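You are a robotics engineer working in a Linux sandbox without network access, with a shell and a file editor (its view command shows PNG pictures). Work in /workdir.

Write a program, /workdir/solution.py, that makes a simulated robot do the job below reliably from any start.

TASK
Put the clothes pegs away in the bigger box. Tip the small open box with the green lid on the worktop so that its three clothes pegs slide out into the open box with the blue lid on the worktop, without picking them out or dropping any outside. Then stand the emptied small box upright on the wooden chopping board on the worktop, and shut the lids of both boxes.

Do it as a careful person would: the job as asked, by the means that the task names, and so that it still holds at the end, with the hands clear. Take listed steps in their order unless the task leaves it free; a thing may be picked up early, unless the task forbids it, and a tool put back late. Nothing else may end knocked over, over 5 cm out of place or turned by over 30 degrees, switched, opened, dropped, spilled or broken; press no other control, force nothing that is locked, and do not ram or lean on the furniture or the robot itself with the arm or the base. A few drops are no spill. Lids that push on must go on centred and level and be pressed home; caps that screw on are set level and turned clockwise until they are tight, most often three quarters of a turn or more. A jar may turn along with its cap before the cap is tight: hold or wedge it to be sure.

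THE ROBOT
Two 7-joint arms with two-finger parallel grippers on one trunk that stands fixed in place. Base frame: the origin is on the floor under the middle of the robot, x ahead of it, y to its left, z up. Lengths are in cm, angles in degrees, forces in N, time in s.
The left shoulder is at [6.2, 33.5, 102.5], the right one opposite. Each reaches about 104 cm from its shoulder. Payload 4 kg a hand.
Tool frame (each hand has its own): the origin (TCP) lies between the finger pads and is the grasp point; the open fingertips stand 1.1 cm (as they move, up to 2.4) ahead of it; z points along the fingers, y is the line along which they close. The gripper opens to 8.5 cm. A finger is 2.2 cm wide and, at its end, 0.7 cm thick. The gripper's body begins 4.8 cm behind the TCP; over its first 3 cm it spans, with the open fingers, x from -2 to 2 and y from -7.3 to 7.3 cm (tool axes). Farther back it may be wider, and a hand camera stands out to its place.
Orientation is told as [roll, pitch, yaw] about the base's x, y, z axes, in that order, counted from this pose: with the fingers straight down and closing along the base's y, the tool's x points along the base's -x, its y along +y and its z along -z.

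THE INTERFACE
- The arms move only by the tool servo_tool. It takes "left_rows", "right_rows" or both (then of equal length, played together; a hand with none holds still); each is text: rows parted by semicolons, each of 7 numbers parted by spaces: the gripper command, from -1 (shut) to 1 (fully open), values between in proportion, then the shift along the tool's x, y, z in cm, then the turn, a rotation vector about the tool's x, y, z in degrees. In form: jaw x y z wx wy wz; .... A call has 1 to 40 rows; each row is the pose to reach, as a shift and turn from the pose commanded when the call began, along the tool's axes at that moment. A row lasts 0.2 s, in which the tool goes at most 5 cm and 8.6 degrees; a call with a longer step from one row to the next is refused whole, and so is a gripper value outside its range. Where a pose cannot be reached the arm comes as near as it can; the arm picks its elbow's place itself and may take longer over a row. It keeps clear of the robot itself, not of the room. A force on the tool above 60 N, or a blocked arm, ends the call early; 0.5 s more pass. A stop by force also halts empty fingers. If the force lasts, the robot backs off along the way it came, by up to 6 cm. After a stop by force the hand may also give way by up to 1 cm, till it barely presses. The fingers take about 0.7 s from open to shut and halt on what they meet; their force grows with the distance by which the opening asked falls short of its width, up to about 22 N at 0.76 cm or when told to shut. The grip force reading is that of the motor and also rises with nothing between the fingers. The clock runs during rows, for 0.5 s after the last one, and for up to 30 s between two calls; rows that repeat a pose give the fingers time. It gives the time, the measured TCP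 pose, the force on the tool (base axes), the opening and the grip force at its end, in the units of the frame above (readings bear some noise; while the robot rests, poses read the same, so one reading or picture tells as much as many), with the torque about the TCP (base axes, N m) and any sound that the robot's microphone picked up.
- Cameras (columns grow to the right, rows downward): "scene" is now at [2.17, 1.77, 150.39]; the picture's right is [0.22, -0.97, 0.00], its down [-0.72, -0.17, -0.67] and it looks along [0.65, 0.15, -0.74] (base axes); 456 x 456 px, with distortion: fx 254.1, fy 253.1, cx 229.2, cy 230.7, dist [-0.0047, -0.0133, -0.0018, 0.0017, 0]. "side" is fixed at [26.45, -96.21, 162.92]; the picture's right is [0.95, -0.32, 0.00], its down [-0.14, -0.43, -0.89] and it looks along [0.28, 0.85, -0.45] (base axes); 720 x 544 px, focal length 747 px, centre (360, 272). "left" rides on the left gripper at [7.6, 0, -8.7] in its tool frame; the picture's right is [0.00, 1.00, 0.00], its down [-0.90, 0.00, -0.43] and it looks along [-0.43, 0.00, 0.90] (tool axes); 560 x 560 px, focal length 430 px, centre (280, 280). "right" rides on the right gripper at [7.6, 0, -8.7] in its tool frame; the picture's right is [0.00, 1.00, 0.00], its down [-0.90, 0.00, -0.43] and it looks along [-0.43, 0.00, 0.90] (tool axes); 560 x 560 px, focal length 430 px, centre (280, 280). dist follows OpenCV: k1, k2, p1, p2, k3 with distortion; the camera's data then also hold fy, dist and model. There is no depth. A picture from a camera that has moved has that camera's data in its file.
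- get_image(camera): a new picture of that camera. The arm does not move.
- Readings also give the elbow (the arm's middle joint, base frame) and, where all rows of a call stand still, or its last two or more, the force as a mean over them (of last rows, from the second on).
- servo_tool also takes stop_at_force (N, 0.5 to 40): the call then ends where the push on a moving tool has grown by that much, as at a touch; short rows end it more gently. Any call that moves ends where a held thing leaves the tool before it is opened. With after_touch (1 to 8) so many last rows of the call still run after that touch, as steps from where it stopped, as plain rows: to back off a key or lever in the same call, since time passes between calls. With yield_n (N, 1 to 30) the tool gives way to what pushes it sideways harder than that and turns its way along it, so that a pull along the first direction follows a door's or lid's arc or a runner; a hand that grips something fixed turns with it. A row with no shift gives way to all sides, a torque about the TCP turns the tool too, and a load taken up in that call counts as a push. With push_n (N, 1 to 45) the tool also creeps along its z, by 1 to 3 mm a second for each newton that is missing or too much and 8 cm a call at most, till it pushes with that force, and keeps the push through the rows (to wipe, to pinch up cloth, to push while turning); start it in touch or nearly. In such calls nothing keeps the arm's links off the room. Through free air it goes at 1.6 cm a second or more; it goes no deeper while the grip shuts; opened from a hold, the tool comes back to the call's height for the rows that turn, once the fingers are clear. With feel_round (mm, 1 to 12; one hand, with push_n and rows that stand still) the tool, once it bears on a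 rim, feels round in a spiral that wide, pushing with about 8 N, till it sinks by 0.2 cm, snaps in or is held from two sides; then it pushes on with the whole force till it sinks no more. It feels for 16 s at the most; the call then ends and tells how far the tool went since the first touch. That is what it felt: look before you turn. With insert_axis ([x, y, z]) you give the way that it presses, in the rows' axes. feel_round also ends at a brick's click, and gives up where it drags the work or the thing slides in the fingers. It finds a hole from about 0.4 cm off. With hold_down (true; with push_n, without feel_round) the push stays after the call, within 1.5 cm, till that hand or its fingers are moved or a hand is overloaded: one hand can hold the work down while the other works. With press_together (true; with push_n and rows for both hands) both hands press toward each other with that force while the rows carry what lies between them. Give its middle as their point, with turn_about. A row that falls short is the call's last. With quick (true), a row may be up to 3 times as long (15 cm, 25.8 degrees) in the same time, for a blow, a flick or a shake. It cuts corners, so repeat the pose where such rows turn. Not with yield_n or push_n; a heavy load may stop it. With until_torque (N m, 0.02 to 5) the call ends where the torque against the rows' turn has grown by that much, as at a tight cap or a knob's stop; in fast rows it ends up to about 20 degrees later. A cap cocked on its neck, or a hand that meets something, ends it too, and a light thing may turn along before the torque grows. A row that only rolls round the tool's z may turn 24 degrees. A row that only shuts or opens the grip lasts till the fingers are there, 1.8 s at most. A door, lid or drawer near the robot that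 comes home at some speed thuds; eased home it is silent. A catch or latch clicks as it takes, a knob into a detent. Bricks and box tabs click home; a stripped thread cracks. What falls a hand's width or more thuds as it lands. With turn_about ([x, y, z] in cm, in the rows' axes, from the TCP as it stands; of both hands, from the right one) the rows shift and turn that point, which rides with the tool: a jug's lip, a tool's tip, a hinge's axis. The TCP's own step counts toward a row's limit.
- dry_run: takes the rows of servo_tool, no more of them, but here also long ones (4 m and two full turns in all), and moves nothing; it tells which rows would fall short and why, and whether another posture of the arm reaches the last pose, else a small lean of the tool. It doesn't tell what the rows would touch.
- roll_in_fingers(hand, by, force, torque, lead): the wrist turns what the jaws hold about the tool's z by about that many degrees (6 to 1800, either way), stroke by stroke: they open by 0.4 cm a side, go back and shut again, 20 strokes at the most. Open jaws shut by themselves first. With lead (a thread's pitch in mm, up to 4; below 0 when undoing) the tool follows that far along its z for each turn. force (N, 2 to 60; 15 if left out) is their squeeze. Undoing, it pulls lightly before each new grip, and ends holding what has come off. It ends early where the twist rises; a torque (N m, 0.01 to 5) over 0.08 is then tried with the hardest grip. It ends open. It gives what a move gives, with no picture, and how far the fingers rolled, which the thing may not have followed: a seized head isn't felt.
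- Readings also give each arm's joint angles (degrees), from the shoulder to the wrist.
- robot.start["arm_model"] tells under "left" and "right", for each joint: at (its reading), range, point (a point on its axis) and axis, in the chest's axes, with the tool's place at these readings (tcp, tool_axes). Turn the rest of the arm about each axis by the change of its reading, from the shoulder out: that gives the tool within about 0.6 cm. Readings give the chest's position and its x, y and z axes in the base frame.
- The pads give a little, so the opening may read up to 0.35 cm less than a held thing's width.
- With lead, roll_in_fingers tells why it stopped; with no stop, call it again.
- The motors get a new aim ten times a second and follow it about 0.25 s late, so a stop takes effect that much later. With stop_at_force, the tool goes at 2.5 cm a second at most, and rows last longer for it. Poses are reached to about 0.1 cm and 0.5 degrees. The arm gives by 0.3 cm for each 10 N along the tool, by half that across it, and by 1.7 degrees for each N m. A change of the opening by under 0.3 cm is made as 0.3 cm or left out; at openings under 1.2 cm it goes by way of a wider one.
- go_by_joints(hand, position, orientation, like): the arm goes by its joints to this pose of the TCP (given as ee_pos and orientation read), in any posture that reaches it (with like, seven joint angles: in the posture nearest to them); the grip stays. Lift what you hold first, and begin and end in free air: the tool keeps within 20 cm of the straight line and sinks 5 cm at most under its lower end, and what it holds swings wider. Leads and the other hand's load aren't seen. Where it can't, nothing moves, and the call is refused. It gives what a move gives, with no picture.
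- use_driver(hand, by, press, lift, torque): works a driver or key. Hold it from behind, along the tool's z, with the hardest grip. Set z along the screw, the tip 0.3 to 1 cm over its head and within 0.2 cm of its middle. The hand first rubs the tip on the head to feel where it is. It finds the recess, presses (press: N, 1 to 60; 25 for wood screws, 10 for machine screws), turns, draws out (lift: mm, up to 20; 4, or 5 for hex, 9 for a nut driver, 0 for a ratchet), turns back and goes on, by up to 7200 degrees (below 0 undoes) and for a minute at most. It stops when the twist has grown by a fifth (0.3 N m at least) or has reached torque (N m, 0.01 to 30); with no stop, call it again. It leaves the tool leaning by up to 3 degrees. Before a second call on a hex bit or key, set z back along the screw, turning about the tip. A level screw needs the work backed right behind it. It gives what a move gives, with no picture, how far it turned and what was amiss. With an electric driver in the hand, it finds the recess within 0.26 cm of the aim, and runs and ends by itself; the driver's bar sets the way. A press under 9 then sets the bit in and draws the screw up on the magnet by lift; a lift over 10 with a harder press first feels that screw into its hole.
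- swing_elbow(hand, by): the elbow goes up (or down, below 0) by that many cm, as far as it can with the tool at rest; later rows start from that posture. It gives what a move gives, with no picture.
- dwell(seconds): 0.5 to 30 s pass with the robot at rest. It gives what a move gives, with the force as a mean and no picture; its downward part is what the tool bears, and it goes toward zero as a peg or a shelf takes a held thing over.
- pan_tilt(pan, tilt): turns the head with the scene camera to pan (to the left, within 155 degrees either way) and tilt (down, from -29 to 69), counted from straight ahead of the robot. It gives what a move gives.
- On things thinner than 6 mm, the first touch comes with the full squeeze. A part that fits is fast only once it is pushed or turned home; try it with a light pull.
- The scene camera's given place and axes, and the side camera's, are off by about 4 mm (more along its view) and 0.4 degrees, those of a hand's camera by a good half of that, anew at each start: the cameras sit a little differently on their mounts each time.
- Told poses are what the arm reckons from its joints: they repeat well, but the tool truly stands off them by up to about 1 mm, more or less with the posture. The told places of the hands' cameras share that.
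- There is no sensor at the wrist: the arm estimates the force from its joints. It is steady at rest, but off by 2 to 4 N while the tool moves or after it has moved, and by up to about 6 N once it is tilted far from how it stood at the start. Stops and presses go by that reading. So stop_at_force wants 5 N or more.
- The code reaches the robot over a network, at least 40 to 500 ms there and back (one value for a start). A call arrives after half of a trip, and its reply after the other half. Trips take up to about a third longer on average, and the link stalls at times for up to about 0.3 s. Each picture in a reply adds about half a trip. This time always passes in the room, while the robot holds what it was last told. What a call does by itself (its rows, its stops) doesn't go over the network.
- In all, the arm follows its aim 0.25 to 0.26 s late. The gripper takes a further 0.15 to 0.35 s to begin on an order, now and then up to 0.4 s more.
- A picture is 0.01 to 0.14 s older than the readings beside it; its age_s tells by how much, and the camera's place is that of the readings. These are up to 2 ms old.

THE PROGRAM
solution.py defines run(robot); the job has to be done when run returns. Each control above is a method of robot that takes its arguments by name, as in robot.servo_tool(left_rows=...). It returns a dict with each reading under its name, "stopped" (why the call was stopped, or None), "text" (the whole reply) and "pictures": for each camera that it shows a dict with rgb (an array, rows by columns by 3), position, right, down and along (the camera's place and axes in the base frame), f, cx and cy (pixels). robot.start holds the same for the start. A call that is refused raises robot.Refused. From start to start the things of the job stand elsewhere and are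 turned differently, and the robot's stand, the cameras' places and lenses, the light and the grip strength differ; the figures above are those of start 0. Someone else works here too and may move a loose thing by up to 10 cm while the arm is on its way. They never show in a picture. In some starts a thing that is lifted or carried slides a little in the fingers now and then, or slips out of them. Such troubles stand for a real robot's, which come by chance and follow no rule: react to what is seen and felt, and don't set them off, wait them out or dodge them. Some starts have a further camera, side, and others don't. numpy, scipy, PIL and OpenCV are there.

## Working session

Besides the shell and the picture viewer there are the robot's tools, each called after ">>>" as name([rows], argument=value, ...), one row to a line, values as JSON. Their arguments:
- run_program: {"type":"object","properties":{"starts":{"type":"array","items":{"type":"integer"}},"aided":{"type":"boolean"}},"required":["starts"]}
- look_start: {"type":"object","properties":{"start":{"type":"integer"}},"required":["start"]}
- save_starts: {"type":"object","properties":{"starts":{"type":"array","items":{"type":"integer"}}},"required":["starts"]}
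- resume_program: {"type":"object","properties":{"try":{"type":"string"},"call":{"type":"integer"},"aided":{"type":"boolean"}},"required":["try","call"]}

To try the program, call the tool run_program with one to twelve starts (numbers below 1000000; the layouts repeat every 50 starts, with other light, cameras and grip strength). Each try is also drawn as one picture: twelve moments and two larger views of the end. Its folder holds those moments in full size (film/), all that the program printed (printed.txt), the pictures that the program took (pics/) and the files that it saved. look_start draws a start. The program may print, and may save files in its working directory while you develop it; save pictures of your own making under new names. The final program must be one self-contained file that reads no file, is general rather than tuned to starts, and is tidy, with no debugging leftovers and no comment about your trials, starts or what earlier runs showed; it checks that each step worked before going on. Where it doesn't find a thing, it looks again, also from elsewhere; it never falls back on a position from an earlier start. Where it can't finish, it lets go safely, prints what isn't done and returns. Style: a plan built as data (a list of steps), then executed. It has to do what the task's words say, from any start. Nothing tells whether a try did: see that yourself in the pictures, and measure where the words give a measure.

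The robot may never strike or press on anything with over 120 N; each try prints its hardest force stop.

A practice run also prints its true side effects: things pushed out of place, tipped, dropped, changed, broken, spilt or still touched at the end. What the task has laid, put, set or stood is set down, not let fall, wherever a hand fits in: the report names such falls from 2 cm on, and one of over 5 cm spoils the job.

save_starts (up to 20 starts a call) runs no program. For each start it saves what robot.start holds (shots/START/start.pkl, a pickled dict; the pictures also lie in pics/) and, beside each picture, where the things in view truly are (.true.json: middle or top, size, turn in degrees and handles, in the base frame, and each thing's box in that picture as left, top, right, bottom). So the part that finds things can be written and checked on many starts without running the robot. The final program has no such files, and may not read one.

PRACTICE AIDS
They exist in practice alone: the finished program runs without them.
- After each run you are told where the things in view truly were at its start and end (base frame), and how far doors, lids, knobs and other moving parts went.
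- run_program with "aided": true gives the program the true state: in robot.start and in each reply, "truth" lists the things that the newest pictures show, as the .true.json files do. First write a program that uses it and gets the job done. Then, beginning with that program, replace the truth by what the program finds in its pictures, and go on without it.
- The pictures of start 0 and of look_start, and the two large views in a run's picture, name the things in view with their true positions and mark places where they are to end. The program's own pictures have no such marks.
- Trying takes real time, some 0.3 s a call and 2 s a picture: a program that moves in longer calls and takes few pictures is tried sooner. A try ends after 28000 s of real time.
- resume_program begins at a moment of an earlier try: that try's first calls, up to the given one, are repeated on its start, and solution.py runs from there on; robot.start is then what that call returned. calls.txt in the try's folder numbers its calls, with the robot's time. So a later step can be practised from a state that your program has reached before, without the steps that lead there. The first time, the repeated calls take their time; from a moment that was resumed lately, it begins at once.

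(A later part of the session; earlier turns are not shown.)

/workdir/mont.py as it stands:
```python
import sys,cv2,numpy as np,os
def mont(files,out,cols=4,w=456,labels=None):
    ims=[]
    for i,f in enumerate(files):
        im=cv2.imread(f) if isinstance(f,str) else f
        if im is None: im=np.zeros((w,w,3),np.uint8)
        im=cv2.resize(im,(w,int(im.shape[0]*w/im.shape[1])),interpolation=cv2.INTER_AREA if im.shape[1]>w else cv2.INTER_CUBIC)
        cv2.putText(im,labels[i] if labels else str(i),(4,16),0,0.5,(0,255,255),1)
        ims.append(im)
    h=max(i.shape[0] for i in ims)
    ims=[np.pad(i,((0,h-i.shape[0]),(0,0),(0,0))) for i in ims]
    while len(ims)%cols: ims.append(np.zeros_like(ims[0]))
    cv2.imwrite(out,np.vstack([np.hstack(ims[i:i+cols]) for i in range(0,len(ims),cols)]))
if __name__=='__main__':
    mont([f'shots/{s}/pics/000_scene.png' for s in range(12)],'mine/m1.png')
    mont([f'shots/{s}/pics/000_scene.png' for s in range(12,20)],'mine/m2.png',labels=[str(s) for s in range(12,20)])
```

```bash
cd /workdir; head -c 29000 src/e_job.py
```

```text
# ---------------------------------------------------------------- the job

# Places to look at when a thing is not seen: how far in from the worktop's edge, y, and the hand's yaw.
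LOOKOUTS = ((10, -28, -40), (32, -20, 20), (14, 0, 40), (20, 35, 20), (10, -28, 30))


def park_pose(arm):
    """Out of the way, with the hand's camera looking over the worktop."""
    return pointing((42, 38 * arm.outward, 133), -38 * arm.outward, 28)


class Job:
    """What is known about the room and the job, and the steps that carry the job on."""

    def __init__(self, robot):
        self.robot = robot
        self.readings = dict(robot.start)
        self.arms = {name: Arm(robot, self.readings, name) for name in HANDS}
        self.parks = {name: list(arm.postures(park_pose(arm))) for name, arm in self.arms.items()}
        self.room = None
        self.surveyed = self.emptied = self.stood = self.cleared = False
        self.lids_touched, self.shut = set(), set()
        self.holder = None      # the arm that has the small box in its end grip
        self.side = 1           # the side of that hand on which the lid is
        self.grip = None        # that tool's pose in the small box's frame
        self.pourings = self.resettings = 0
        self.first_views = {name: View(picture, self.outline()) for name, picture in robot.start['pictures'].items()}
        self.offsets = {name: finger_offsets(self.first_views[name], self.arms[name].pose) for name in HANDS}

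    # ------------------------------------------------------------ looking

    def outline(self, load=True):
        """What may hide things from a camera: the arms, and the small box if it is in a hand."""
        shapes = [arm.shape(arm.joints, hand_shape(arm.width / 4.25 - 1)) for arm in self.arms.values()]
        if load and self.holder is not None:
            shapes.append(moved_shape(self.holder.pose @ inverse(self.grip), rod((-3, 0, 2.2), (3, 0, 2.2), 3.8, 2)))
        return np.vstack(shapes)

    def view(self, camera, load=True):
        seen = self.robot.get_image(camera=camera)['pictures'][camera], self.outline(load), self.first_views[camera].tint
        if camera not in HANDS:
            return View(*seen)
        if self.arms[camera].width > 8.4:
            self.offsets[camera] += finger_offsets(View(*seen), self.arms[camera].pose)
        return View(*seen, float(np.median(self.offsets[camera])) if self.offsets[camera] else None)

    def look(self):
        return [self.view(camera) for camera in self.first_views]

    def other_looks(self, about, free):
        """Views with the free hands out of the way, and then with one looking from place after place."""
        targets = [(self.room.edge + x, y, yaw) for x, y, yaw in LOOKOUTS]
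        if about is not None:
            targets = [(*about[:2], -30), (*about[:2], 40), *targets]
        self.readings.update(self.robot.pan_tilt(pan=0.5 * math.degrees(math.atan2(targets[0][1], targets[0][0])), tilt=48))
        self.park(*free)
        yield self.look()
        for x, y, yaw in targets:
            poses = [pointing((x, y, WORKTOP + 10), yaw + change, pitch) @ shift(z=-distance)
                     for change in (0, -25, 25, -50, 50) for pitch in (40, 55) for distance in (30, 40)]
            ways = [Way(0.5 * i, [pose], [arm.name for arm in free]) for i, pose in enumerate(poses)
                    if self.room.clearance(hand_shape(OPEN), [pose]) > 4]
            for _, _, arm, joints in self.rank(ways)[:8]:
                route = self.free_way(arm, joints)
                if route is not None:
                    arm.swing(route)
                    views = self.look()
                    self.park(arm)
                    yield views
                    break

    def search(self, what, finder, views=None, about=None, busy=None):
        """What the finder makes of the views; failing that, of others. A busy arm stays where it is."""
        free = [arm for arm in self.arms.values() if arm is not busy and (self.emptied or arm is not self.holder)]
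        for seen in itertools.chain([views or self.look()], self.other_looks(about, free)):
            found = finder(seen)
            if found is not None:
                return found
        raise Setback(f'the {what} is not to be seen')

    def find(self, which, views):
        box = getattr(self.room, which) or {'small': SMALL_BOX, 'lunch': LUNCH_BOX}[which]
        levels = (WORKTOP, BOARD_TOP) if which == 'small' else (WORKTOP,)
        return find_box(views, box, levels, LID_ANGLES if which in self.lids_touched else (box.lid,), self.room)

    def note(self, which, box):
        """Keep a box's new place, and tell whether it is about where it was last known."""
        known = getattr(self.room, which) or box
        setattr(self.room, which, box)
        distance, angle = gap(known.pose, box.pose)
        return distance < 2.0 and angle < 8 and abs(box.lid - known.lid) < 15

    def locate(self, which, views=None, busy=None):
        known = getattr(self.room, which)
        return self.note(which, self.search(f'{which} box', lambda seen: self.find(which, seen), views,
                                            known and known.position, busy))

    def locate_board(self, views=None):
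        known = self.room.board
        self.room.board = self.search('chopping board', lambda seen: find_board(seen, known), views,
                                      None if known is None else known[:3, 3])

    def glance_at_board(self):
        """Keep the board's place up to date if it shows from where the cameras are, and tell whether it does."""
        board = find_board(self.look(), self.room.board)
        if board is not None:
            self.room.board = board
        return board is not None

    def confirm(self, arm, which):
        """Before a hand goes for a box: make sure that neither box has been moved since the way was planned."""
        views, other = self.look(), 'lunch' if which == 'small' else 'small'
        in_place = {which: self.locate(which, views, arm)}
        if not (other == 'small' and self.holder) and (box := self.find(other, views)):
            in_place[other] = self.note(other, box)
        for name, unmoved in in_place.items():
            if not unmoved:
                raise Setback(f'the {name} box is no longer where it was')

    # ------------------------------------------------------------ moving

    def other(self, arm):
        return next(other for other in self.arms.values() if other is not arm)

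    def hand(self, arm):
        """An arm's hand, with what it holds, as few spheres in its tool frame."""
        return loaded_shape(self.room.small, self.grip)[::2] if arm is self.holder else hand_shape(arm.jaw)[::2]

    def arm_gaps(self, arm, postures, hand=None, others=None):
        """For each posture, the least gap between the arm and the room, the other arm or itself.

        The hand counts against the room only if its shape is given.
        """
        other, room = self.other(arm), replace(self.room, small=None) if self.holder else self.room
        theirs = other.shape(other.joints if others is None else others, self.hand(other) if other is self.holder else SLIM_HAND)
        spheres = np.stack([arm.shape(joints, SLIM_HAND if hand is None else hand) for joints in postures])
        points, radii, links = spheres[..., :3], spheres[..., 3], LINK_SPHERES
        apart = (cdist(points.reshape(-1, 3), theirs[:, :3]) - theirs[:, 3]).min(-1).reshape(radii.shape) - 3.0 - radii
        folded = np.linalg.norm(points[:, links:, None] - points[:, None, :7:2], axis=-1).min(2) - radii[:, links:] - 8.0
        if hand is None:
            points, radii = points[:, :links], radii[:, :links]
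        clear = np.minimum(room.distance(points) - radii, np.maximum(room.back_distance(points) - radii, 1.6))
        return np.min([clear.min(1), apart.min(1), folded.min(1)], 0)

    def parked(self, arm):
        return gap(arm.pose, park_pose(arm))[0] < 3

    def strain(self, arm, poses, joints):
        """How hard it is for the arm to follow the poses from this posture; None if it cannot."""
        path, other = arm.track(poses, joints), self.other(arm)
        others = other.joints if self.parked(other) else self.parks[other.name][0]
        spare = -1.0 if path is None else self.arm_gaps(arm, [*path[::2], path[-1]], others=others).min()
        if spare < 0.6:
            return None
        haste = np.abs(np.diff(path, axis=0, prepend=path[:1])).max()
        from_lock = np.hypot(path[:, 5], 0.5 * (np.abs(path[:, 4]) - 90)).min()
        return (0.15 * max(0, 25 - arm.slack(path)) + 0.1 * max(0, haste - 16) + 0.6 * max(0, 4 - spare)
                + 0.15 * max(0, 24 - from_lock))

    def able(self, poses):
        """The hands that could follow the poses."""
        return [name for name, arm in self.arms.items()
                if any(self.strain(arm, poses, joints) is not None for joints in arm.postures(poses[0]))]

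    def free_way(self, arm, goal):
        """Postures through which the arm swings clear of everything to the goal, or None."""
        hand, start = self.hand(arm), arm.joints
        if self.arm_gaps(arm, [goal], hand)[0] < -0.3:
            return None
        stops = [start, goal, *self.parks[arm.name]]
        for end, (back, up) in itertools.product((start, goal), ((0, 10), (10, 2), (10, 12), (22, 12))):
            tool = arm.chain(end)[0]
            track = arm.track([tool, shift(-back, 0, up) @ tool], end)
            stops += [] if track is None else [track[-1]]
        random = np.random.default_rng(0)
        for count in (100, 200, 300):
            low, high = np.minimum(start, goal) - count / 5, np.maximum(start, goal) + count / 5
            drawn = [random.uniform(low, high, (count // 2, 7)), *(random.normal(end, 15, (count // 10, 7)) for end in (start, goal))]
            low[:4], high[:4] = (-60, -20, -40, 70), (90, 30, 20, 125)
            drawn = np.clip(np.vstack([*drawn, random.uniform(low, high, (count, 7))]), arm.low + 8, arm.high - 8)
            way = clear_way(np.vstack([stops, drawn]), lambda postures: self.arm_gaps(arm, postures, hand), 10 * count)
            if way is not None:
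                return way
        return None

    def park(self, *arms):
        for arm in arms:
            if self.parked(arm):
                continue
            postures = sorted(self.parks[arm.name], key=lambda joints: np.abs(joints - arm.joints).sum())
            way = next(filter(None, (self.free_way(arm, joints) for joints in postures[:2])), None)
            if way is None:
                raise Setback(f'the {arm.name} arm has no clear way back')
            arm.swing(way)

    def rank(self, ways, limit=250):
        """Of ways in order of cost, those that an arm can follow, as (cost, way, arm, first posture), the cheapest first."""
        ranked = []
        for way in itertools.islice(ways, limit):
            if len(ranked) > 3 and way.cost > ranked[0][0]:
                break
            for arm in (self.arms[name] for name in way.hands):
                for joints in arm.postures(way.poses[0]):
                    strain = self.strain(arm, way.poses, joints)
                    if strain is not None:
                        ranked.append((way.cost + strain + 0.004 * np.abs(joints - arm.joints).max(), way, arm, joints))
            ranked.sort(key=lambda entry: entry[0])
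        return ranked

    def swing_to(self, ranked):
        """Bring a hand to the first pose of the best way that it can get to. The way tells which hand."""
        for _, way, arm, joints in ranked[:12]:
            self.park(self.other(arm))
            route = self.strain(arm, way.poses, joints) is not None and self.free_way(arm, joints)
            if route:
                arm.swing(route)
                return replace(way, hands=[arm.name])
        return None

    def go_to_start(self, ranked, purpose, jaw=OPEN):
        way = self.swing_to(ranked)
        if way is None:
            raise Setback(f'no arm can {purpose}')
        arm = self.arms[way.hands[0]]
        if arm.jaw != jaw:
            arm.grip(jaw)
        return arm, way

    def set_down(self, arm, pose):
        """Lower what the hand holds until it bears on what is below."""
        arm.follow([shift(z=0.8) @ pose], step=1.5)
        arm.follow([shift(z=-0.25) @ pose], step=0.15, force=8)

    # ------------------------------------------------------------ the small box in the hand

    def feel_grip(self, view=None):
        """Make sure that the small box is in the hand, and see how it sits there."""
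        arm = self.holder
        if not 7.3 < arm.width < 8.3:
            self.holder = None
            arm.grip(OPEN)
            raise Setback('the small box is not in the hand')
        view, tool, small = view or self.view(arm.name, load=False), arm.pose, self.room.small
        fits = []
        for pitch in (0, -12, 12, -24, 24):
            def moved(v, pitch=pitch):
                slid = shift(v[0], v[1], v[2]) @ turn('y', pitch + v[3]) @ turn('x', v[4])
                return replace(small, pose=tool @ slid @ inverse(self.grip), lid=small.lid + v[5])
            fits.append(fit_lid([view], moved(np.zeros(6)), moved, [1.0, 0.1, 1.0, 10.0, 1.0, 1.5]))
            if fits[0].support >= 40:
                break
        fit = max(fits, key=lambda fit: fit.support)
        if fit.support >= 15:
            self.grip = inverse(fit.box.pose) @ tool
        return replace(small, pose=tool @ inverse(self.grip))

    def carry(self, ways):
        """Carry the small box to the first pose of the best way that its arm can go on with, if there is one."""
        arm, rest = self.holder, replace(self.room, small=None)
        shape, best = loaded_shape(self.room.small, self.grip), None
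        for way in ways:
            if best and way.cost > best[0]:
                break
            if next(arm.postures(way.poses[0]), None) is None:
                continue
            for route in carry_routes(rest, shape, arm.pose, way.poses[0], inverse(self.grip)):
                strain = self.strain(arm, [arm.pose, *route, *way.poses], arm.joints)
                if strain is not None and (best is None or way.cost + strain < best[0]):
                    best = way.cost + strain, way, route
        if best is not None:
            arm.follow(best[2], step=2.5, swing=5.0)

    def put_down(self):
        """Stand the small box on a free part of the worktop."""
        small = self.room.small = self.feel_grip()
        stands = (pose for yaw in (heading(small.pose @ facing(self.side)), 0, -30, 30)
                  for pose in itertools.islice(free_stands(self.room, self.side, yaw), 8))
        way = self.carry(Way(0.1 * i, [shift(z=3) @ pose @ self.grip], detail=pose) for i, pose in enumerate(stands))
        if way is None:
            raise Setback('there is no room to put the small box down')
        self.set_down(self.holder, way.detail @ self.grip)
        self.release()

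    def release(self):
        """Let go of the small box where it has been set down."""
        arm, self.holder = self.holder, None
        box = replace(self.room.small, pose=arm.pose @ inverse(self.grip))
        level = BOARD_TOP if self.room.on_board(box, -4.0) else WORKTOP
        self.room.small = replace(box, pose=spot_pose([*box.position[:2], level, heading(box.pose)]))
        self.draw_off(arm)

    def draw_off(self, arm):
        """Open the hand and draw it off the small box. If the box catches between the fingers, put it back."""
        start = arm.pose
        ahead = turn('z', heading(start @ POINT_AHEAD))
        high, low = (shift(*place(ahead, (x, 0, z))) @ start for x, z in END_APPROACH[:2])
        for attempt in range(4):
            if attempt:
                arm.grip(SHUT)
                arm.follow([start], step=0.8)
            arm.grip(OPEN)
            arm.follow([low], step=0.35)
            self.locate('small', busy=arm)
            if self.room.small.side_distance((inverse(self.room.small.pose) @ low)[:3, 3]) > 0.3:
                arm.follow([high], step=1.5)
                return
        raise Setback('the small box stays caught between the fingers')

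    def move_by_rim(self, goal):
        """Pinch a wall of the small box and stand the box at another pose."""
        arm, way = self.go_to_start(self.rank(sorted(rim_moves(self.room, goal))), 'move the small box by its rim', AJAR)
        self.confirm(arm, 'small')
        grip = way.detail
        start = self.room.small.pose @ grip
        route = between([shift(z=1) @ start, *way.poses[2:-2], shift(z=1) @ goal @ grip], 2.0, 6.0)
        arm.follow([shift(z=3) @ start])
        try:
            if arm.follow([start], step=0.6, force=10):
                raise Setback('the fingers met something above the rim')
            arm.grip(SHUT)
            if not PINCH_WIDTHS[0] < arm.width < PINCH_WIDTHS[1]:
                raise Setback('the fingers missed the rim')
            try:
                arm.follow(route)
            except Setback:
                if arm.width > PINCH_WIDTHS[0]:
                    arm.retrace(route)
                    self.set_down(arm, start)
                raise
            self.set_down(arm, goal @ grip)
            self.room.small = replace(self.room.small, pose=goal)
        finally:
            arm.grip(AJAR)
            arm.follow([shift(z=6) @ arm.pose])

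    # ------------------------------------------------------------ the steps

    def survey(self):
        edge = find_edge(list(self.first_views.values()))
        self.room = Room(edge or 32.0)
        self.park(*self.arms.values())
        views = self.look()
        if edge is None:
            self.room.edge = self.search("worktop's edge", find_edge, views)
        self.locate_board(views)
        self.locate('lunch', views)
        self.locate('small', views)
        self.surveyed = True

    def grips(self, side):
        """Ways to the end grip: where the small box stands, and at a few places where it could be stood."""
        room = self.room

        def approach(stand, cost):
            poses = end_approach(replace(room.small, pose=stand), side)
            clear = replace(room, small=None).clearance(hand_shape(OPEN), poses) > 0.05
            hands = self.able(poses) if clear and abs(heading(stand @ facing(side))) < 100 else ()
            return hands and Way(cost, poses, hands, stand if cost else None)

        ways = [approach(room.small.pose, 0.0)]
        for yaw in (0, -30, 30, -60, 60):
            anew = (approach(stand, 4.0 + 3 * self.resettings + 0.01 * abs(yaw))
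                    for stand in itertools.islice(free_stands(room, side, yaw), 12))
            ways.append(next((way for way in anew if way and any(
                self.able(move.poses) for move in rim_moves(room, way.detail))), None))
        return filter(None, ways)

    def courses(self):
        """Ways to grip the small box, carry it to the lunch box and tip it, the cheapest first."""
        rest, pairs, able = replace(self.room, small=None), [], {}
        for side in (1, -1):
            pairs += itertools.product(self.grips(side), pours(self.room, self.room.small, side, end_grip(side)), [side])
        for grip, pour, side in sorted(pairs, key=lambda pair: pair[0].cost + pair[1].cost):
            if id(pour) not in able:
                able[id(pour)] = self.able(pour.poses)
            hands = [hand for hand in grip.hands if hand in able[id(pour)]]
            shape = loaded_shape(self.room.small, end_grip(side))
            routes = carry_routes(rest, shape, grip.poses[-1], pour.poses[0], inverse(end_grip(side)))
            for route in routes if hands else ():
                yield Way(grip.cost + pour.cost, [*grip.poses, *route, *pour.poses], hands, (side, grip.detail))

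    def last_grips(self):
        """Ways to grip the emptied box with a hand that reaches the board, the cheapest first."""
        ways = []
        for side in (1, -1):
            stands = itertools.islice(self.good_stands(side), 12)
            reach = {hand for _, pose in stands for hand in self.able([pose @ end_grip(side)])}
            ways += [Way(grip.cost, grip.poses, reach.intersection(grip.hands), (side, grip.detail)) for grip in self.grips(side)]
        return sorted(ways)

    def take(self):
        """Take the small box by one end, first standing it anew if what follows needs that."""
        ranked = self.rank(self.last_grips() if self.emptied else self.courses())
        if not ranked:
            self.surveyed = False
            raise Setback('no arm can take the small box and go on with it')
        if ranked[0][1].detail[1] is not None:
            self.move_by_rim(ranked[0][1].detail[1])
            self.resettings += 1
            self.locate('small')
            return
        arm, way = self.go_to_start([entry for entry in ranked if entry[1].detail[1] is None], 'grip the small box')
        side = way.detail[0]
        self.confirm(arm, 'small')
        arm.follow(end_approach(self.room.small, side)[:2], step=2.0)
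        try:
            self.confirm(arm, 'small')
        except Setback:
            arm.follow([shift(z=7) @ arm.pose], step=1.5)
            raise
        arm.follow(end_approach(self.room.small, side)[1:2])
        try:
            if arm.follow(end_approach(self.room.small, side)[2:], step=0.35, force=12):
                raise Setback('the hand met something on its way round the small box')
            arm.grip(SHUT)
            self.holder, self.side, self.grip = arm, side, end_grip(side)
            self.feel_grip()
            distance, angle = gap(self.grip, end_grip(side))
            if distance > 1.5 or angle > 10:
                raise Setback('the small box sits badly in the hand')
        except Setback:
            self.holder = None
            self.draw_off(arm)
            raise

    def pour(self):
        arm = self.holder
        self.feel_grip()
        rolls = (*POUR_ROLLS[:-1], POUR_ROLLS[-1] + 8 * min(self.pourings, 2))
        way = self.carry(pours(self.room, self.room.small, self.side, self.grip, rolls))
        if way is None:
            self.put_down()
            raise Setback(f'the {arm.name} arm cannot tip the small box over the lunch box')
        lunch, grip = self.room.lunch, self.grip
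        self.confirm(arm, 'lunch')
        self.feel_grip()
        distance, angle = gap(grip, self.grip)
        if distance > 0.6 or angle > 4:
            raise Setback('the small box has slid in the fingers')
        poses = [self.room.lunch.pose @ inverse(lunch.pose) @ pose for pose in way.poses]
        self.pourings += 1
        try:
            arm.follow(poses[:4], step=1.0, swing=5.0)
            arm.follow(poses[4:] + [poses[-1]] * 4, step=0.6, swing=2.2)
        finally:
            if 7.3 < arm.width:
                arm.retrace(poses, step=1.5)
        view = self.view(arm.name, load=False)
        if peg_share([view], self.feel_grip(view)) > 0.03:
            raise Setback('a peg is still in the small box')
        self.emptied = True

    def good_stands(self, side):
        """The stands on the board where a hand could get at the small box's lid."""
        for cost, pose in board_stands(self.room, self.room.small, side):
            there = replace(self.room, small=replace(self.room.small, pose=pose))
            if there.small.lid < LID_HANDOVER + 20 or any(self.able(way.poses) for way in lid_pinches(there)):
                yield cost, pose

    def stand(self):
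        arm = self.holder
        seen = self.glance_at_board()
        self.feel_grip()
        level = end_grip(self.side)
        level[:3, 3] = self.grip[:3, 3]

        def ways(height):
            return (Way(cost, [shift(z=height) @ pose @ level], [arm.name], pose) for cost, pose in self.good_stands(self.side))

        way = self.carry(ways(3)) or self.swing_to(self.rank(ways(8)))
        if way is None:
            self.put_down()
            raise Setback('the hand that had the small box cannot reach the board')
        if not (self.glance_at_board() or seen):
            self.locate_board()
            raise Setback('the board was hidden')
        if not self.room.on_board(replace(self.room.small, pose=way.detail), 1.5):
            raise Setback('the board is no longer where it was')
        self.feel_grip()
        self.set_down(arm, way.detail @ level)
        self.release()
        if self.room.small.position[2] < BOARD_TOP - 0.5 or not self.room.on_board(self.room.small, 0.5):
            raise Setback('the small box does not stand on the board')
        self.stood = True

    def turn_small_lid(self):
        """The light box would slide away from a push, so its lid is held and turned."""
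        ranked = self.rank(sorted(lid_pinches(self.room)))
        self.stood = bool(ranked)
        arm, way = self.go_to_start(ranked, 'reach the green lid', AJAR)
        self.confirm(arm, 'small')
        poses = lid_pinch(self.room.small, *way.detail)
        self.lids_touched.add('small')
        try:
            arm.follow([poses[0], poses[1] @ shift(z=-4)])
            if arm.follow([poses[1]], step=0.6, force=10):
                raise Setback('the fingers met the green lid')
            arm.grip(SHUT)
            if not PINCH_WIDTHS[0] < arm.width < PINCH_WIDTHS[1]:
                raise Setback('the fingers missed the green lid')
            if arm.follow(poses[1:-1], step=0.5, swing=4.0, force=20):
                raise Setback('the green lid does not turn freely')
            self.room.small = replace(self.room.small, lid=LID_HANDOVER)
        finally:
            arm.grip(AJAR - 0.25)
            arm.follow([arm.pose @ shift(z=-6)], step=1.5)
        self.park(arm)
        self.locate('small')

    def push_lid(self, which):
        box = getattr(self.room, which)
        arm, way = self.go_to_start(self.rank(sorted(lid_pushes(self.room, box))), f'reach the {box.colour} lid', SHUT)
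        self.confirm(arm, which)
        box = getattr(self.room, which)
        poses, clicks = lid_push(box, way.detail)[0], arm.clicks
        self.lids_touched.add(which)
        try:
            arm.follow(poses[:1], step=1.5)
            touched = arm.follow(poses[1:-1], step=0.5, force=14) or arm.follow([shift(z=-2.2) @ poses[-1]], step=0.2, force=9)
            pressed = touched and arm.pose[2, 3] < poses[-1][2, 3] + 0.45
            setattr(self.room, which, replace(box, lid=0.0))
        finally:
            arm.follow([shift(z=4) @ arm.pose @ shift(z=-3)])
        self.park(arm)
        self.locate(which)
        if not (pressed or arm.clicks > clicks) or abs(getattr(self.room, which).lid) > 8:
            raise Setback(f'the {box.colour} lid has not shut')
        self.shut.add(which)

    def shut_small(self):
        if self.room.small.lid > LID_HANDOVER + 20:
            self.turn_small_lid()
        if self.room.small.lid > LID_HANDOVER + 20:
            raise Setback('the green lid has not turned')
        self.push_lid('small')

    def shut_lunch(self):
        self.locate('lunch')
        self.push_lid('lunch')

    def clear(self):
        """Take the hands away, and see that everything is as it should be."""
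        self.park(*self.arms.values())
        views = self.look()
        self.locate_board(views)
        for which in ('small', 'lunch'):
            self.locate(which, views)
            if abs(getattr(self.room, which).lid) > 8:
                self.shut.discard(which)
        self.stood = self.room.on_board(self.room.small, 0.0)
        self.cleared = self.stood and len(self.shut) == 2

    def give_up(self):
        """Stand the small box down if it is in a hand, and take the hands away."""
        if self.holder is not None:
            self.put_down()
        self.park(*self.arms.values())


# ---------------------------------------------------------------- the plan

@dataclass(frozen=True)
class Step:
    text: str
    action: object
    done: object
    tries: int


PLAN = [
    Step('find the boxes and the board', Job.survey, lambda job: job.surveyed, 3),
    Step('take the small box', Job.take, lambda job: job.stood or job.holder is not None, 12),
    Step('tip the pegs into the lunch box', Job.pour, lambda job: job.emptied, 8),
    Step('stand the small box on the board', Job.stand, lambda job: job.stood, 6),
    Step('shut the small box', Job.shut_small, lambda job: 'small' in job.shut, 6),
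    Step('shut the lunch box', Job.shut_lunch, lambda job: 'lunch' in job.shut, 6),
    Step('take the hands away and check', Job.clear, lambda job: job.cleared, 3),
]


def run(robot):
    """Always do the first step of the plan that is not done, until all are or one has no tries left."""
    job = Job(robot)
    tries = {step: step.tries for step in PLAN}
    while undone := [step for step in PLAN if not step.done(job)]:
        step = undone[0]
        if
```

```bash
cd /workdir; tail -c +29001 src/e_job.py; cat wrap.py; cat dev.sh build.sh ed.py lg.sh summ.py
```

```text
 not tries[step]:
            try:
                job.give_up()
            except (Setback, robot.Refused) as trouble:
                print(f'while letting go: {trouble}')
            print('Not done: ' + '; '.join(step.text for step in undone) + '.')
            return
        tries[step] -= 1
        try:
            step.action(job)
        except (Setback, robot.Refused) as trouble:
            print(f'{step.text}: {trouble}')
    print('The pegs are in the lunch box, the small box stands on the board and both lids are shut.')


# ---- development wrapper
np.set_printoptions(precision=1,suppress=True,linewidth=220)
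_run=run
def run(robot):
    import time,traceback
    f=open('log.txt','w');S={'t':0,'truth':{},'pic':0,'n':0}
    def L(*a): print(f"[{S['n']:3d} {S['t']:6.1f}]",*a,file=f,flush=True)
    def note(o):
        S['n']+=1
        S['t']=o.get('time',S['t'])
        for t in o.get('truth') or []:
            if t['name']!='clothes peg': S['truth'][t['name']]=t
        if o.get('truth'): S['pegs']=[t['centre'] for t in o['truth'] if t['name']=='clothes peg']
    note(robot.start);S['n']=0
    class R:
        Refused=robot.Refused
        start=robot.start
        def __getattr__(s,n):
            def g(**k):
                try: o=getattr(robot,n)(**k)
                except robot.Refused as e: L(n,'REFUSED',e);raise
                note(o)
                if n=='swing_elbow': L('   ELBOW',k,np.array(o[k['hand']+'_elbow']),np.array(o[k['hand']+'_joint angles']),o['stopped'] or '',o['text'][:100].replace('\n',' '))
                return o
            return g
        def get_image(s,camera):
            o=robot.get_image(camera=camera);note(o);S['pic']+=1;L('   pic',S['pic'],camera);return o
        def go_by_joints(s,**k):
            try: o=robot.go_by_joints(**k)
            except robot.Refused as e: L('joints REFUSED',k['hand'],np.array(k['like']),e);raise
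            note(o);h=k['hand'];q=np.array(o[h+'_joint angles'])
            L('   joints',h[0],np.array(o[h+'_ee_pos']),q,'dq %.0f'%np.abs(q-k['like']).max(),o['stopped'] or '');return o
        def servo_tool(s,**k):
            h='left' if 'left_rows' in k else 'right';a=S['job'].arms[h];p0=a.pose;q0=a.joints
            rows=[list(map(float,r.split())) for r in k[h+'_rows'].split(';')]
            try: o=robot.servo_tool(**k)
            except robot.Refused as e: L('servo REFUSED',e);raise
            note(o)
            ps=[p0@from_vectors(r[1:4],r[4:]) for r in rows];tr=a.track([p0,*ps],q0);q=np.array(o[h+'_joint angles'])
            heard=[l for l in o['text'].split('\n') if 'heard' in l]
            L('   servo',h[0],len(rows),'j%.1f'%rows[-1][0],np.array(o[h+'_ee_pos']),'err',np.array(o[h+'_ee_pos'])-ps[-1][:3,3],'F',np.array(o[h+'_ft_force']),'w',o[h+'_width'],q,'dq',None if tr is None else '%.0f'%np.abs(q-tr[-1]).max(),{x:y for x,y in k.items() if 'rows' not in x} or '',(o['stopped'] or '')[:90],*heard)
            return o
    def wrapm(name,after=None):
        old=getattr(Job,name)
        def new(s,*a,**k):
            S['job']=s;t=time.process_time()
            r=old(s,*a,**k)
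            if after: after(s,r,a,k,time.process_time()-t)
            return r
        setattr(Job,name,new)
    def cmp(box,which):
        n={'small':'snack box','lunch':'lunch box'}[which];t=S['truth'].get(n);l=S['truth'].get(n+' lid')
        e=''
        if t: e=f"ERR {box.position[:2]-t['centre'][:2]} {wrap(heading(box.pose)-t['yaw']):.1f} lid {l and round(box.lid-l['now'],1)} tilt {t['tilt']}"
        return f"{which} {box.position} {heading(box.pose):.1f} lid {box.lid:.1f} {e}"
    wrapm('locate',lambda s,r,a,k,t:L('  locate',r,cmp(getattr(s.room,a[0]),a[0]),'%.1fs'%t))
    def ab(s,r,a,k,t):
        b=S['truth'].get('bamboo chopping board');L('  board',s.room.board[:2,3],round(heading(s.room.board)),b and (b['centre'][:2],b['yaw']),'edge',s.room.edge)
    wrapm('locate_board',ab)
    def fg(s,r,a,k,t):
        d=inverse(end_grip(s.side))@s.grip;tt=S['truth'].get('snack box')
        L('  grip',d[:3,3],rotation_vector(d),tt and place(r.pose,[0,0,2.25])-tt['centre'],'pegs',S.get('pegs'))
    wrapm('feel_grip',fg)
    def gs(s,r,a,k,t):
        z=r[1].poses[0][:3,2];L('  way',a[1],r[0].name,'c%.1f'%r[1].cost,'yaw %.0f pitch %.0f'%(math.degrees(math.atan2(z[1],z[0])),-math.degrees(math.asin(max(-1,z[2])))),'%.1fs'%t)
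    wrapm('go_to_start',gs)
    wrapm('carry',lambda s,r,a,k,t:r and L('  carry','reach over the lunch box' if len(r.poses)>1 else 'to board','c%.1f'%r.cost,r.detail if isinstance(r.detail,tuple) else '','%.1fs'%t))
    global peg_share,PLAN
    ops=peg_share
    def ps(*a):
        r=ops(*a);L('  peg share %.3f'%r);return r
    peg_share=ps
    def st(step):
        def act(job):
            S['job']=job;L('STEP',step.text)
            try: step.action(job)
            except Exception as e: L('SETBACK',e);raise
        return replace(step,action=act)
    PLAN=[st(s) for s in PLAN]
    try: _run(R())
    except Exception: L(traceback.format_exc());raise
    finally: L('END');print('time',S['t'],'calls',S['n'])
cd /workdir && sh build.sh && cat prog.py wrap.py > solution.py
cd /workdir && cat src/[a-z]_*.py > prog.py
def sub(f,a,b,n=1):
    f='/workdir/'+f
    t=open(f).read();assert t.count(a)>=1,(f,a);assert n==0 or t.count(a)==1,('many',f,a);open(f,'w').write(t.replace(a,b))
def cut(f,a,b,new):
    f='/workdir/'+f
    t=open(f).read();i=t.index(a);j=t.index(b,i) if b else len(t);open(f,'w').write(t[:i]+new+t[j:])
# usage: lg.sh RUN [pattern]
for d in /workdir/runs/$1*; do echo "== $d"; grep -aE "${2:-STEP|SETBACK|REFUSED|way|carry|locate|grip |peg share|stopped|heard|Error|board}" $d/log.txt | sed -E 's/\{.stop_at_force.: ([0-9]+)\}/sf\1/; s/ +/ /g; s/: the force on the tool changed//' | cut -c1-${W:-170}; done
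import sys,glob,re
import numpy as np
for d in sorted(glob.glob(f'/workdir/runs/{sys.argv[1]}*'),key=lambda d:int(d.split('start')[-1])):
    t=open(d+'/log.txt',errors='replace').read();o=[]
    errs=[];dq=0
    for l in t.split('\n'):
        b=re.sub(r' +',' ',l[13:]).strip();n=l[1:4].strip()
        if b.startswith('way'): o.append(re.sub(r'way (\w+) .*?(\w+ lid|rim|box|elsewhere) (\w)\w+ (c\S+) yaw (\S+) pitch (\S+).*',r'\1/\2:\3 \4 y\5 p\6',b))
        elif b.startswith('carry'): o.append(re.sub(r'carry .* (lunch box|board|down) (.*) \S+s$',r'\1 \2',b))
        elif b.startswith(('SETBACK','servo REF','joints REF')) or 'Error' in b: o.append(f'\n   !![{n}] '+b[:150]+'\n  ')
        elif b.startswith('peg share') and float(b.split()[-1])>0.003: o.append(b)
        elif b.startswith('ELBOW'): o.append(f'[{n}]ELBOW')
        elif b.startswith('locate False'): o.append(f'[{n}]MOVED')
        if 'heard' in b: o.append(f'[{n}]'+b.split('heard:')[1].strip())
        m=re.search(r'ERR \[ *(\S+) +(\S+) *\] (\S+) lid (\S+)',b)
        if m:
            e=[float(x) if x!='None' else 0 for x in m.groups()];errs.append(e)
            if np.hypot(*e[:2])>0.8 or abs(e[2])>3 or abs(e[3])>4: o.append(f'\n   ??[{n}] '+b[:110]+'\n  ')
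        m=re.match(r'grip \[(.*?)\] \[(.*?)\]',b)
        if m:
            p,r=(np.array(x.split(),float) for x in m.groups())
            if np.linalg.norm(p)>0.7 or np.linalg.norm(r)>3: o.append(f'[{n}]grip{p}{r}')
        if b.startswith('servo') and 'REF' not in b:
            F=np.array(re.search(r'F \[(.*?)\]',b).group(1).split(),float)
            if np.linalg.norm(F)>9: o.append(f'[{n}]F{np.linalg.norm(F):.0f}')
            m=re.search(r'dq (\S+)',b).group(1)
            if m=='None' or float(m)>10: o.append(f'[{n}]dq{m}')
    e=np.abs(errs).max(0) if errs else ''
    print(d.split('/')[-1],' | '.join(o),'maxerr',e)
```

```bash
cd /workdir; sed -n '1,400p' runs/023_start2002/log.txt | grep -aE "STEP|SETBACK|way|locate|pic|heard" | cut -c1-150 | sed -n '25,110p'; cat ds.py; cat tf.py; cat t7.py
```

```text
[ 39   84.2]    pic 17 left
[ 40   84.2]    pic 18 side
[ 40   84.2]   locate True lunch [ 71.6 -24.6  92. ] -167.6 lid 114.7 ERR [0.  0.1] 0.4 lid -0.3 tilt 0 0.5s
[ 41   84.2]    pic 19 left
[ 55  115.9]    pic 20 left
[ 55  115.9] STEP stand the small box on the board
[ 56  115.9]    pic 21 scene
[ 57  115.9]    pic 22 right
[ 58  115.9]    pic 23 left
[ 59  115.9]    pic 24 side
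[ 60  115.9]    pic 25 left
[ 67  136.6]    pic 26 scene
[ 68  136.6]    pic 27 right
[ 69  136.6]    pic 28 left
[ 70  136.6]    pic 29 side
[ 71  136.6]    pic 30 left
[ 76  151.1]    pic 31 scene
[ 77  151.1]    pic 32 right
[ 78  151.1]    pic 33 left
[ 79  151.1]    pic 34 side
[ 79  151.1]   locate True small [51.3 42.5 93.3] -44.8 lid 115.0 ERR [-0.  -0.1] 0.2 lid 0.2 tilt 0 0.8s
[ 80  156.7] STEP shut the small box
[ 82  162.1]   way reach the green lid left c0.4 yaw -54 pitch 18 0.1s
[ 83  162.1]    pic 35 scene
[ 84  162.1]    pic 36 right
[ 85  162.1]    pic 37 left
[ 86  162.1]    pic 38 side
[ 86  162.1]   locate True small [50.9 42.8 93.3] -45.5 lid 115.7 ERR [-0.4  0.2] -0.5 lid 0.9 tilt 0 0.7s
[ 96  189.8]    pic 39 scene
[ 97  189.8]    pic 40 right
[ 98  189.8]    pic 41 left
[ 99  189.8]    pic 42 side
[101  196.4]    pic 43 scene
[102  196.4]    pic 44 right
[103  196.4]    pic 45 left
[104  196.4]    pic 46 side
[106  204.1]    pic 47 scene
[107  204.1]    pic 48 right
[108  204.1]    pic 49 left
[109  204.1]    pic 50 side
[116  227.0]    pic 51 scene
[117  227.0]    pic 52 right
[118  227.0]    pic 53 left
[119  227.0]    pic 54 side
[130  262.4]    pic 55 scene
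[131  262.4]    pic 56 right
[132  262.4]    pic 57 left
[133  262.4]    pic 58 side
[138  281.2]    pic 59 scene
[139  281.2]    pic 60 right
[140  281.2]    pic 61 left
[141  281.2]    pic 62 side
[146  298.4]    pic 63 scene
[147  298.4]    pic 64 right
[148  298.4]    pic 65 left
[149  298.4]    pic 66 side
[155  322.8]    pic 67 scene
[156  322.8]    pic 68 right
[157  322.8]    pic 69 left
[158  322.8]    pic 70 side
[162  341.1]    pic 71 scene
[163  341.1]    pic 72 right
[164  341.1]    pic 73 left
[165  341.1]    pic 74 side
[166  347.4] SETBACK the small box is not to be seen
[166  347.4] STEP shut the small box
[168  355.1]   way reach the green lid left c0.0 yaw -45 pitch 62 0.1s
[169  355.1]    pic 75 scene
[170  355.1]    pic 76 right
[171  355.1]    pic 77 left
[172  355.1]    pic 78 side
[174  361.2]    pic 79 scene
[175  361.2]    pic 80 right
[176  361.2]    pic 81 left
[177  361.2]    pic 82 side
[181  377.3]    pic 83 scene
[182  377.3]    pic 84 right
[183  377.3]    pic 85 left
[184  377.3]    pic 86 side
[189  396.3]   locate True small [51.2 42.7 93.3] -45.3 lid 34.6 ERR [0.  0.1] -0.3 lid -0.3 tilt 0 6.5s
[192  406.8]    servo l 16 j-1.0 [ 49.   41.7 101. ] err [0.2 0.1 2.3] F [2.9 0.6 1.9] w 0.0 [-13.5  14.   20.9 105.3 -37.7  61.2  97.3] dq 3 {'stop_a
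[195  411.0]    pic 87 scene
[196  411.0]    pic 88 right
[197  411.0]    pic 89 left
[198  411.0]    pic 90 side
[198  411.0]   locate True small [51.3 42.6 93.3] -45.2 lid -0.5 ERR [0.2 0. ] -0.2 lid -0.5 tilt 0 2.0s
"""Cases for the box finder, read from the logs of aided runs."""
import re,glob,json,pickle,cv2,numpy as np
import prog
from prog import *
def pic(d,n,cam):
    f=f'{d}/pics/{n:03d}_{cam}';p=json.load(open(f+'.json'));p['rgb']=cv2.imread(f+'.png')[:,:,::-1].copy();return p
def arr(s): return np.array(s.split(),float)
def cases(pattern):
    for d in sorted(glob.glob(f'/workdir/runs/{pattern}')):
        s=int(d.split('start')[-1]);st=pickle.load(open(f'/workdir/shots/{s%50}/start.pkl','rb'))
        q={h[0]:np.array(st[h+'_joint angles']) for h in HANDS};w={'l':8.5,'r':8.5};pics=[];known={};edge=None;held=False;step=''
        names=sorted(glob.glob(d+'/pics/*.png'))
        names=[x.split('/')[-1][:-4].split('_') for x in names];names=[(int(a),b) for a,b in names if int(a)]
        for l in open(d+'/log.txt',errors='replace'):
            b=l[13:].strip()
            if b.startswith('STEP'): step=b[5:]
            if b.startswith('joints') and 'REF' not in b: q[b[7]]=arr(re.findall(r'\[(.*?)\]',b)[1]);pics=[]
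            elif b.startswith('servo') and 'REF' not in b:
                q[b[6]]=arr(re.findall(r'\[(.*?)\]',b)[3]);w[b[6]]=float(re.search(r' w (\S+)',b).group(1));pics=[]
            elif b.startswith('pic'):
                n,c=names[int(b.split()[1])-1];pics=[p for p in pics if p[1]!=c]+[(n,c)]
            elif b.startswith('board'): m=re.match(r'board \[(.*?)\] (\S+)',b);edge=Room(float(b.split()[-1]),spot_pose([*arr(m[1]),92,float(m[2])]))
            elif b.startswith('locate'):
                m=re.search(r'locate (\w+) (\w+) \[(.*?)\] (\S+) lid (\S+) ERR \[(.*?)\] (\S+) lid (\S+) tilt (\S+)',b)
                if not m or not pics or m[9]!='0' and float(m[9])>5: continue
                p=arr(m[3]);kind={'small':SMALL_BOX,'lunch':LUNCH_BOX}[m[2]]
                t=replace(kind,pose=spot_pose([*(p[:2]-arr(m[6])),p[2],float(m[4])-float(m[7])]),lid=float(m[5])-float(m[8].replace('None','0')))
                yield dict(dir=d,id=f"{d.split('/')[-1]}:{l[1:4].strip()}",start=st,q=dict(q),w=dict(w),pics=list(pics),truth=t,kind=kind,edge=edge,step=step,old=(p,float(m[4]),float(m[5])))
def arms(c):
    return {h:Arm(None,c['start'],h) for h in HANDS}
from ds import *
import sys,time
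np.set_printoptions(precision=1,suppress=True,linewidth=200)
def robot(c,A):
    return np.vstack([a.shape(c['q'][h[0]],hand_shape(min(1,c['w'][h[0]]/4.25-1))) for h,a in A.items()])
def views(c,drop=()):
    A=arms(c);R=robot(c,A);V=[]
    for n,cam in c['pics']:
        if cam in drop: continue
        p0=pic(c['dir'],0,cam);v0=View(p0,R);off=None
        if cam in HANDS:
            o=finger_offsets(v0,A[cam].pose);off=float(np.median(o)) if o else None
        V.append(View(pic(c['dir'],n,cam),R,v0.tint,off))
    return V
def err(b,t):
    if b is None: return None
    return np.array([np.linalg.norm(b.position[:2]-t.position[:2]),wrap(heading(b.pose)-heading(t.pose)),b.lid-t.lid,b.position[2]-t.position[2]])
if __name__=='__main__':
  rng=np.random.default_rng(0);n=0;bad=0;T0=time.time()
  for c in cases(sys.argv[1]):
    t=c['truth']
    if len(sys.argv)>2 and not any(c['id'].endswith(x) for x in sys.argv[2:]): continue
    lids='shut' in c['step'] or 'check' in c['step'];angles=LID_ANGLES if lids else (LID_OPEN,)
    levels=(BOARD_TOP,WORKTOP) if t.colour=='green' and ('stand' in c['step'] or lids) else (WORKTOP,)
    out=[]
    for drop in ((),('side',)):
        V=views(c,drop)
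        near=replace(t,pose=shift(*rng.normal(0,0.25,2))@t.pose@turn('z',rng.normal(0,1)))
        a=rng.uniform(0,6.3);r=rng.uniform(2.5,10);far=replace(t,pose=shift(r*np.cos(a),r*np.sin(a))@t.pose@turn('z',rng.normal(0,15)))
        for name,b in (('near',near),('far',far)):
            e=err(find_box(V,b,levels,angles,c['edge']),t);n+=1
            lim=1 if name=='near' else 2
            if e is None or e[0]>0.7*lim or abs(e[1])>3*lim or abs(e[2])>4*lim or abs(e[3])>.5: out.append(f"{name}{'-' if drop else ''} {e}");bad+=1
    if out: print(c['id'],t.colour,'lid %.0f'%t.lid,*out,flush=True)
  print(n,bad,time.time()-T0)
from tf import *
from mont import mont
ims=[];lab=[]
for c in cases(sys.argv[1]):
    if any(c['id'].endswith(x) for x in sys.argv[2:]):
        V=views(c);t=c['truth'];f=fit_standing(V,t,0.4,1.0);print(c['id'],err(f.box,t),round(f.support),round(f.shown,2),round(f.missing,2))
        for v in V:
            g=fit_standing([v],t,0.4,1.0);print('     ',round(g.support),round(g.shown,2),round(g.missing,2),end='')
            im=v.rgb[:,:,::-1].astype(np.uint8).copy();ev=v.evidence[t.colour]
            e=np.stack([127+127*ev]*3,-1).astype(np.uint8);e[v.hidden>0,0]=255
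            c0,ins=v.project(t.position[None]+[0,0,6]);
            if not ins[0]: continue
            r=14*v.focal[0]/np.linalg.norm(v.origin-t.position);k=110/r;M=np.array([[k,0,110-k*c0[0,0]],[0,k,110-k*c0[0,1]]])
            o=t.lid_outline();px=v.project(place(t.pose@t.hinge(),np.c_[o,0*o[:,0]]))[0]*k+M[:,2]
            for x in (im,e):
                x=cv2.warpAffine(x,M,(220,220),flags=cv2.INTER_LINEAR);cv2.polylines(x,[np.int32(px)],True,(0,0,255),1);ims.append(x);lab.append(c['id'][9:])
        print()
mont(ims,'mine/m.png',8,220,lab)
```

```bash
cd /workdir; cat mont.py; python3 - <<'E'
import cv2,numpy as np
d='runs/023_start2002/pics/'
import glob
fs=sorted(glob.glob(d+'*.png'))
print([f.split('/')[-1] for f in fs][38:52])
E
```

```text
import sys,cv2,numpy as np,os
def mont(files,out,cols=4,w=456,labels=None):
    ims=[]
    for i,f in enumerate(files):
        im=cv2.imread(f) if isinstance(f,str) else f
        if im is None: im=np.zeros((w,w,3),np.uint8)
        im=cv2.resize(im,(w,int(im.shape[0]*w/im.shape[1])),interpolation=cv2.INTER_AREA if im.shape[1]>w else cv2.INTER_CUBIC)
        cv2.putText(im,labels[i] if labels else str(i),(4,16),0,0.5,(0,255,255),1)
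        ims.append(im)
    h=max(i.shape[0] for i in ims)
    ims=[np.pad(i,((0,h-i.shape[0]),(0,0),(0,0))) for i in ims]
    while len(ims)%cols: ims.append(np.zeros_like(ims[0]))
    cv2.imwrite(out,np.vstack([np.hstack(ims[i:i+cols]) for i in range(0,len(ims),cols)]))
if __name__=='__main__':
    mont([f'shots/{s}/pics/000_scene.png' for s in range(12)],'mine/m1.png')
    mont([f'shots/{s}/pics/000_scene.png' for s in range(12,20)],'mine/m2.png',labels=[str(s) for s in range(12,20)])
['102_scene.png', '103_right.png', '104_left.png', '105_side.png', '117_scene.png', '118_right.png', '119_left.png', '120_side.png', '122_scene.png', '123_right.png', '124_left.png', '125_side.png', '127_scene.png', '128_right.png']
```

```bash
cd /workdir; python3 - <<'E'
import cv2,numpy as np,glob
from mont import mont
d='runs/023_start2002/pics/'
fs=sorted(f for f in glob.glob(d+'*.png') if '000_' not in f)
sel=fs[38:42]+fs[46:54]
print(sel)
mont(sel,'mine/m.png',4,400,[s.split('/')[-1] for s in sel])
E
```

```text
['runs/023_start2002/pics/117_scene.png', 'runs/023_start2002/pics/118_right.png', 'runs/023_start2002/pics/119_left.png', 'runs/023_start2002/pics/120_side.png', 'runs/023_start2002/pics/127_scene.png', 'runs/023_start2002/pics/128_right.png', 'runs/023_start2002/pics/129_left.png', 'runs/023_start2002/pics/130_side.png', 'runs/023_start2002/pics/138_scene.png', 'runs/023_start2002/pics/139_right.png', 'runs/023_start2002/pics/140_left.png', 'runs/023_start2002/pics/141_side.png']
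```

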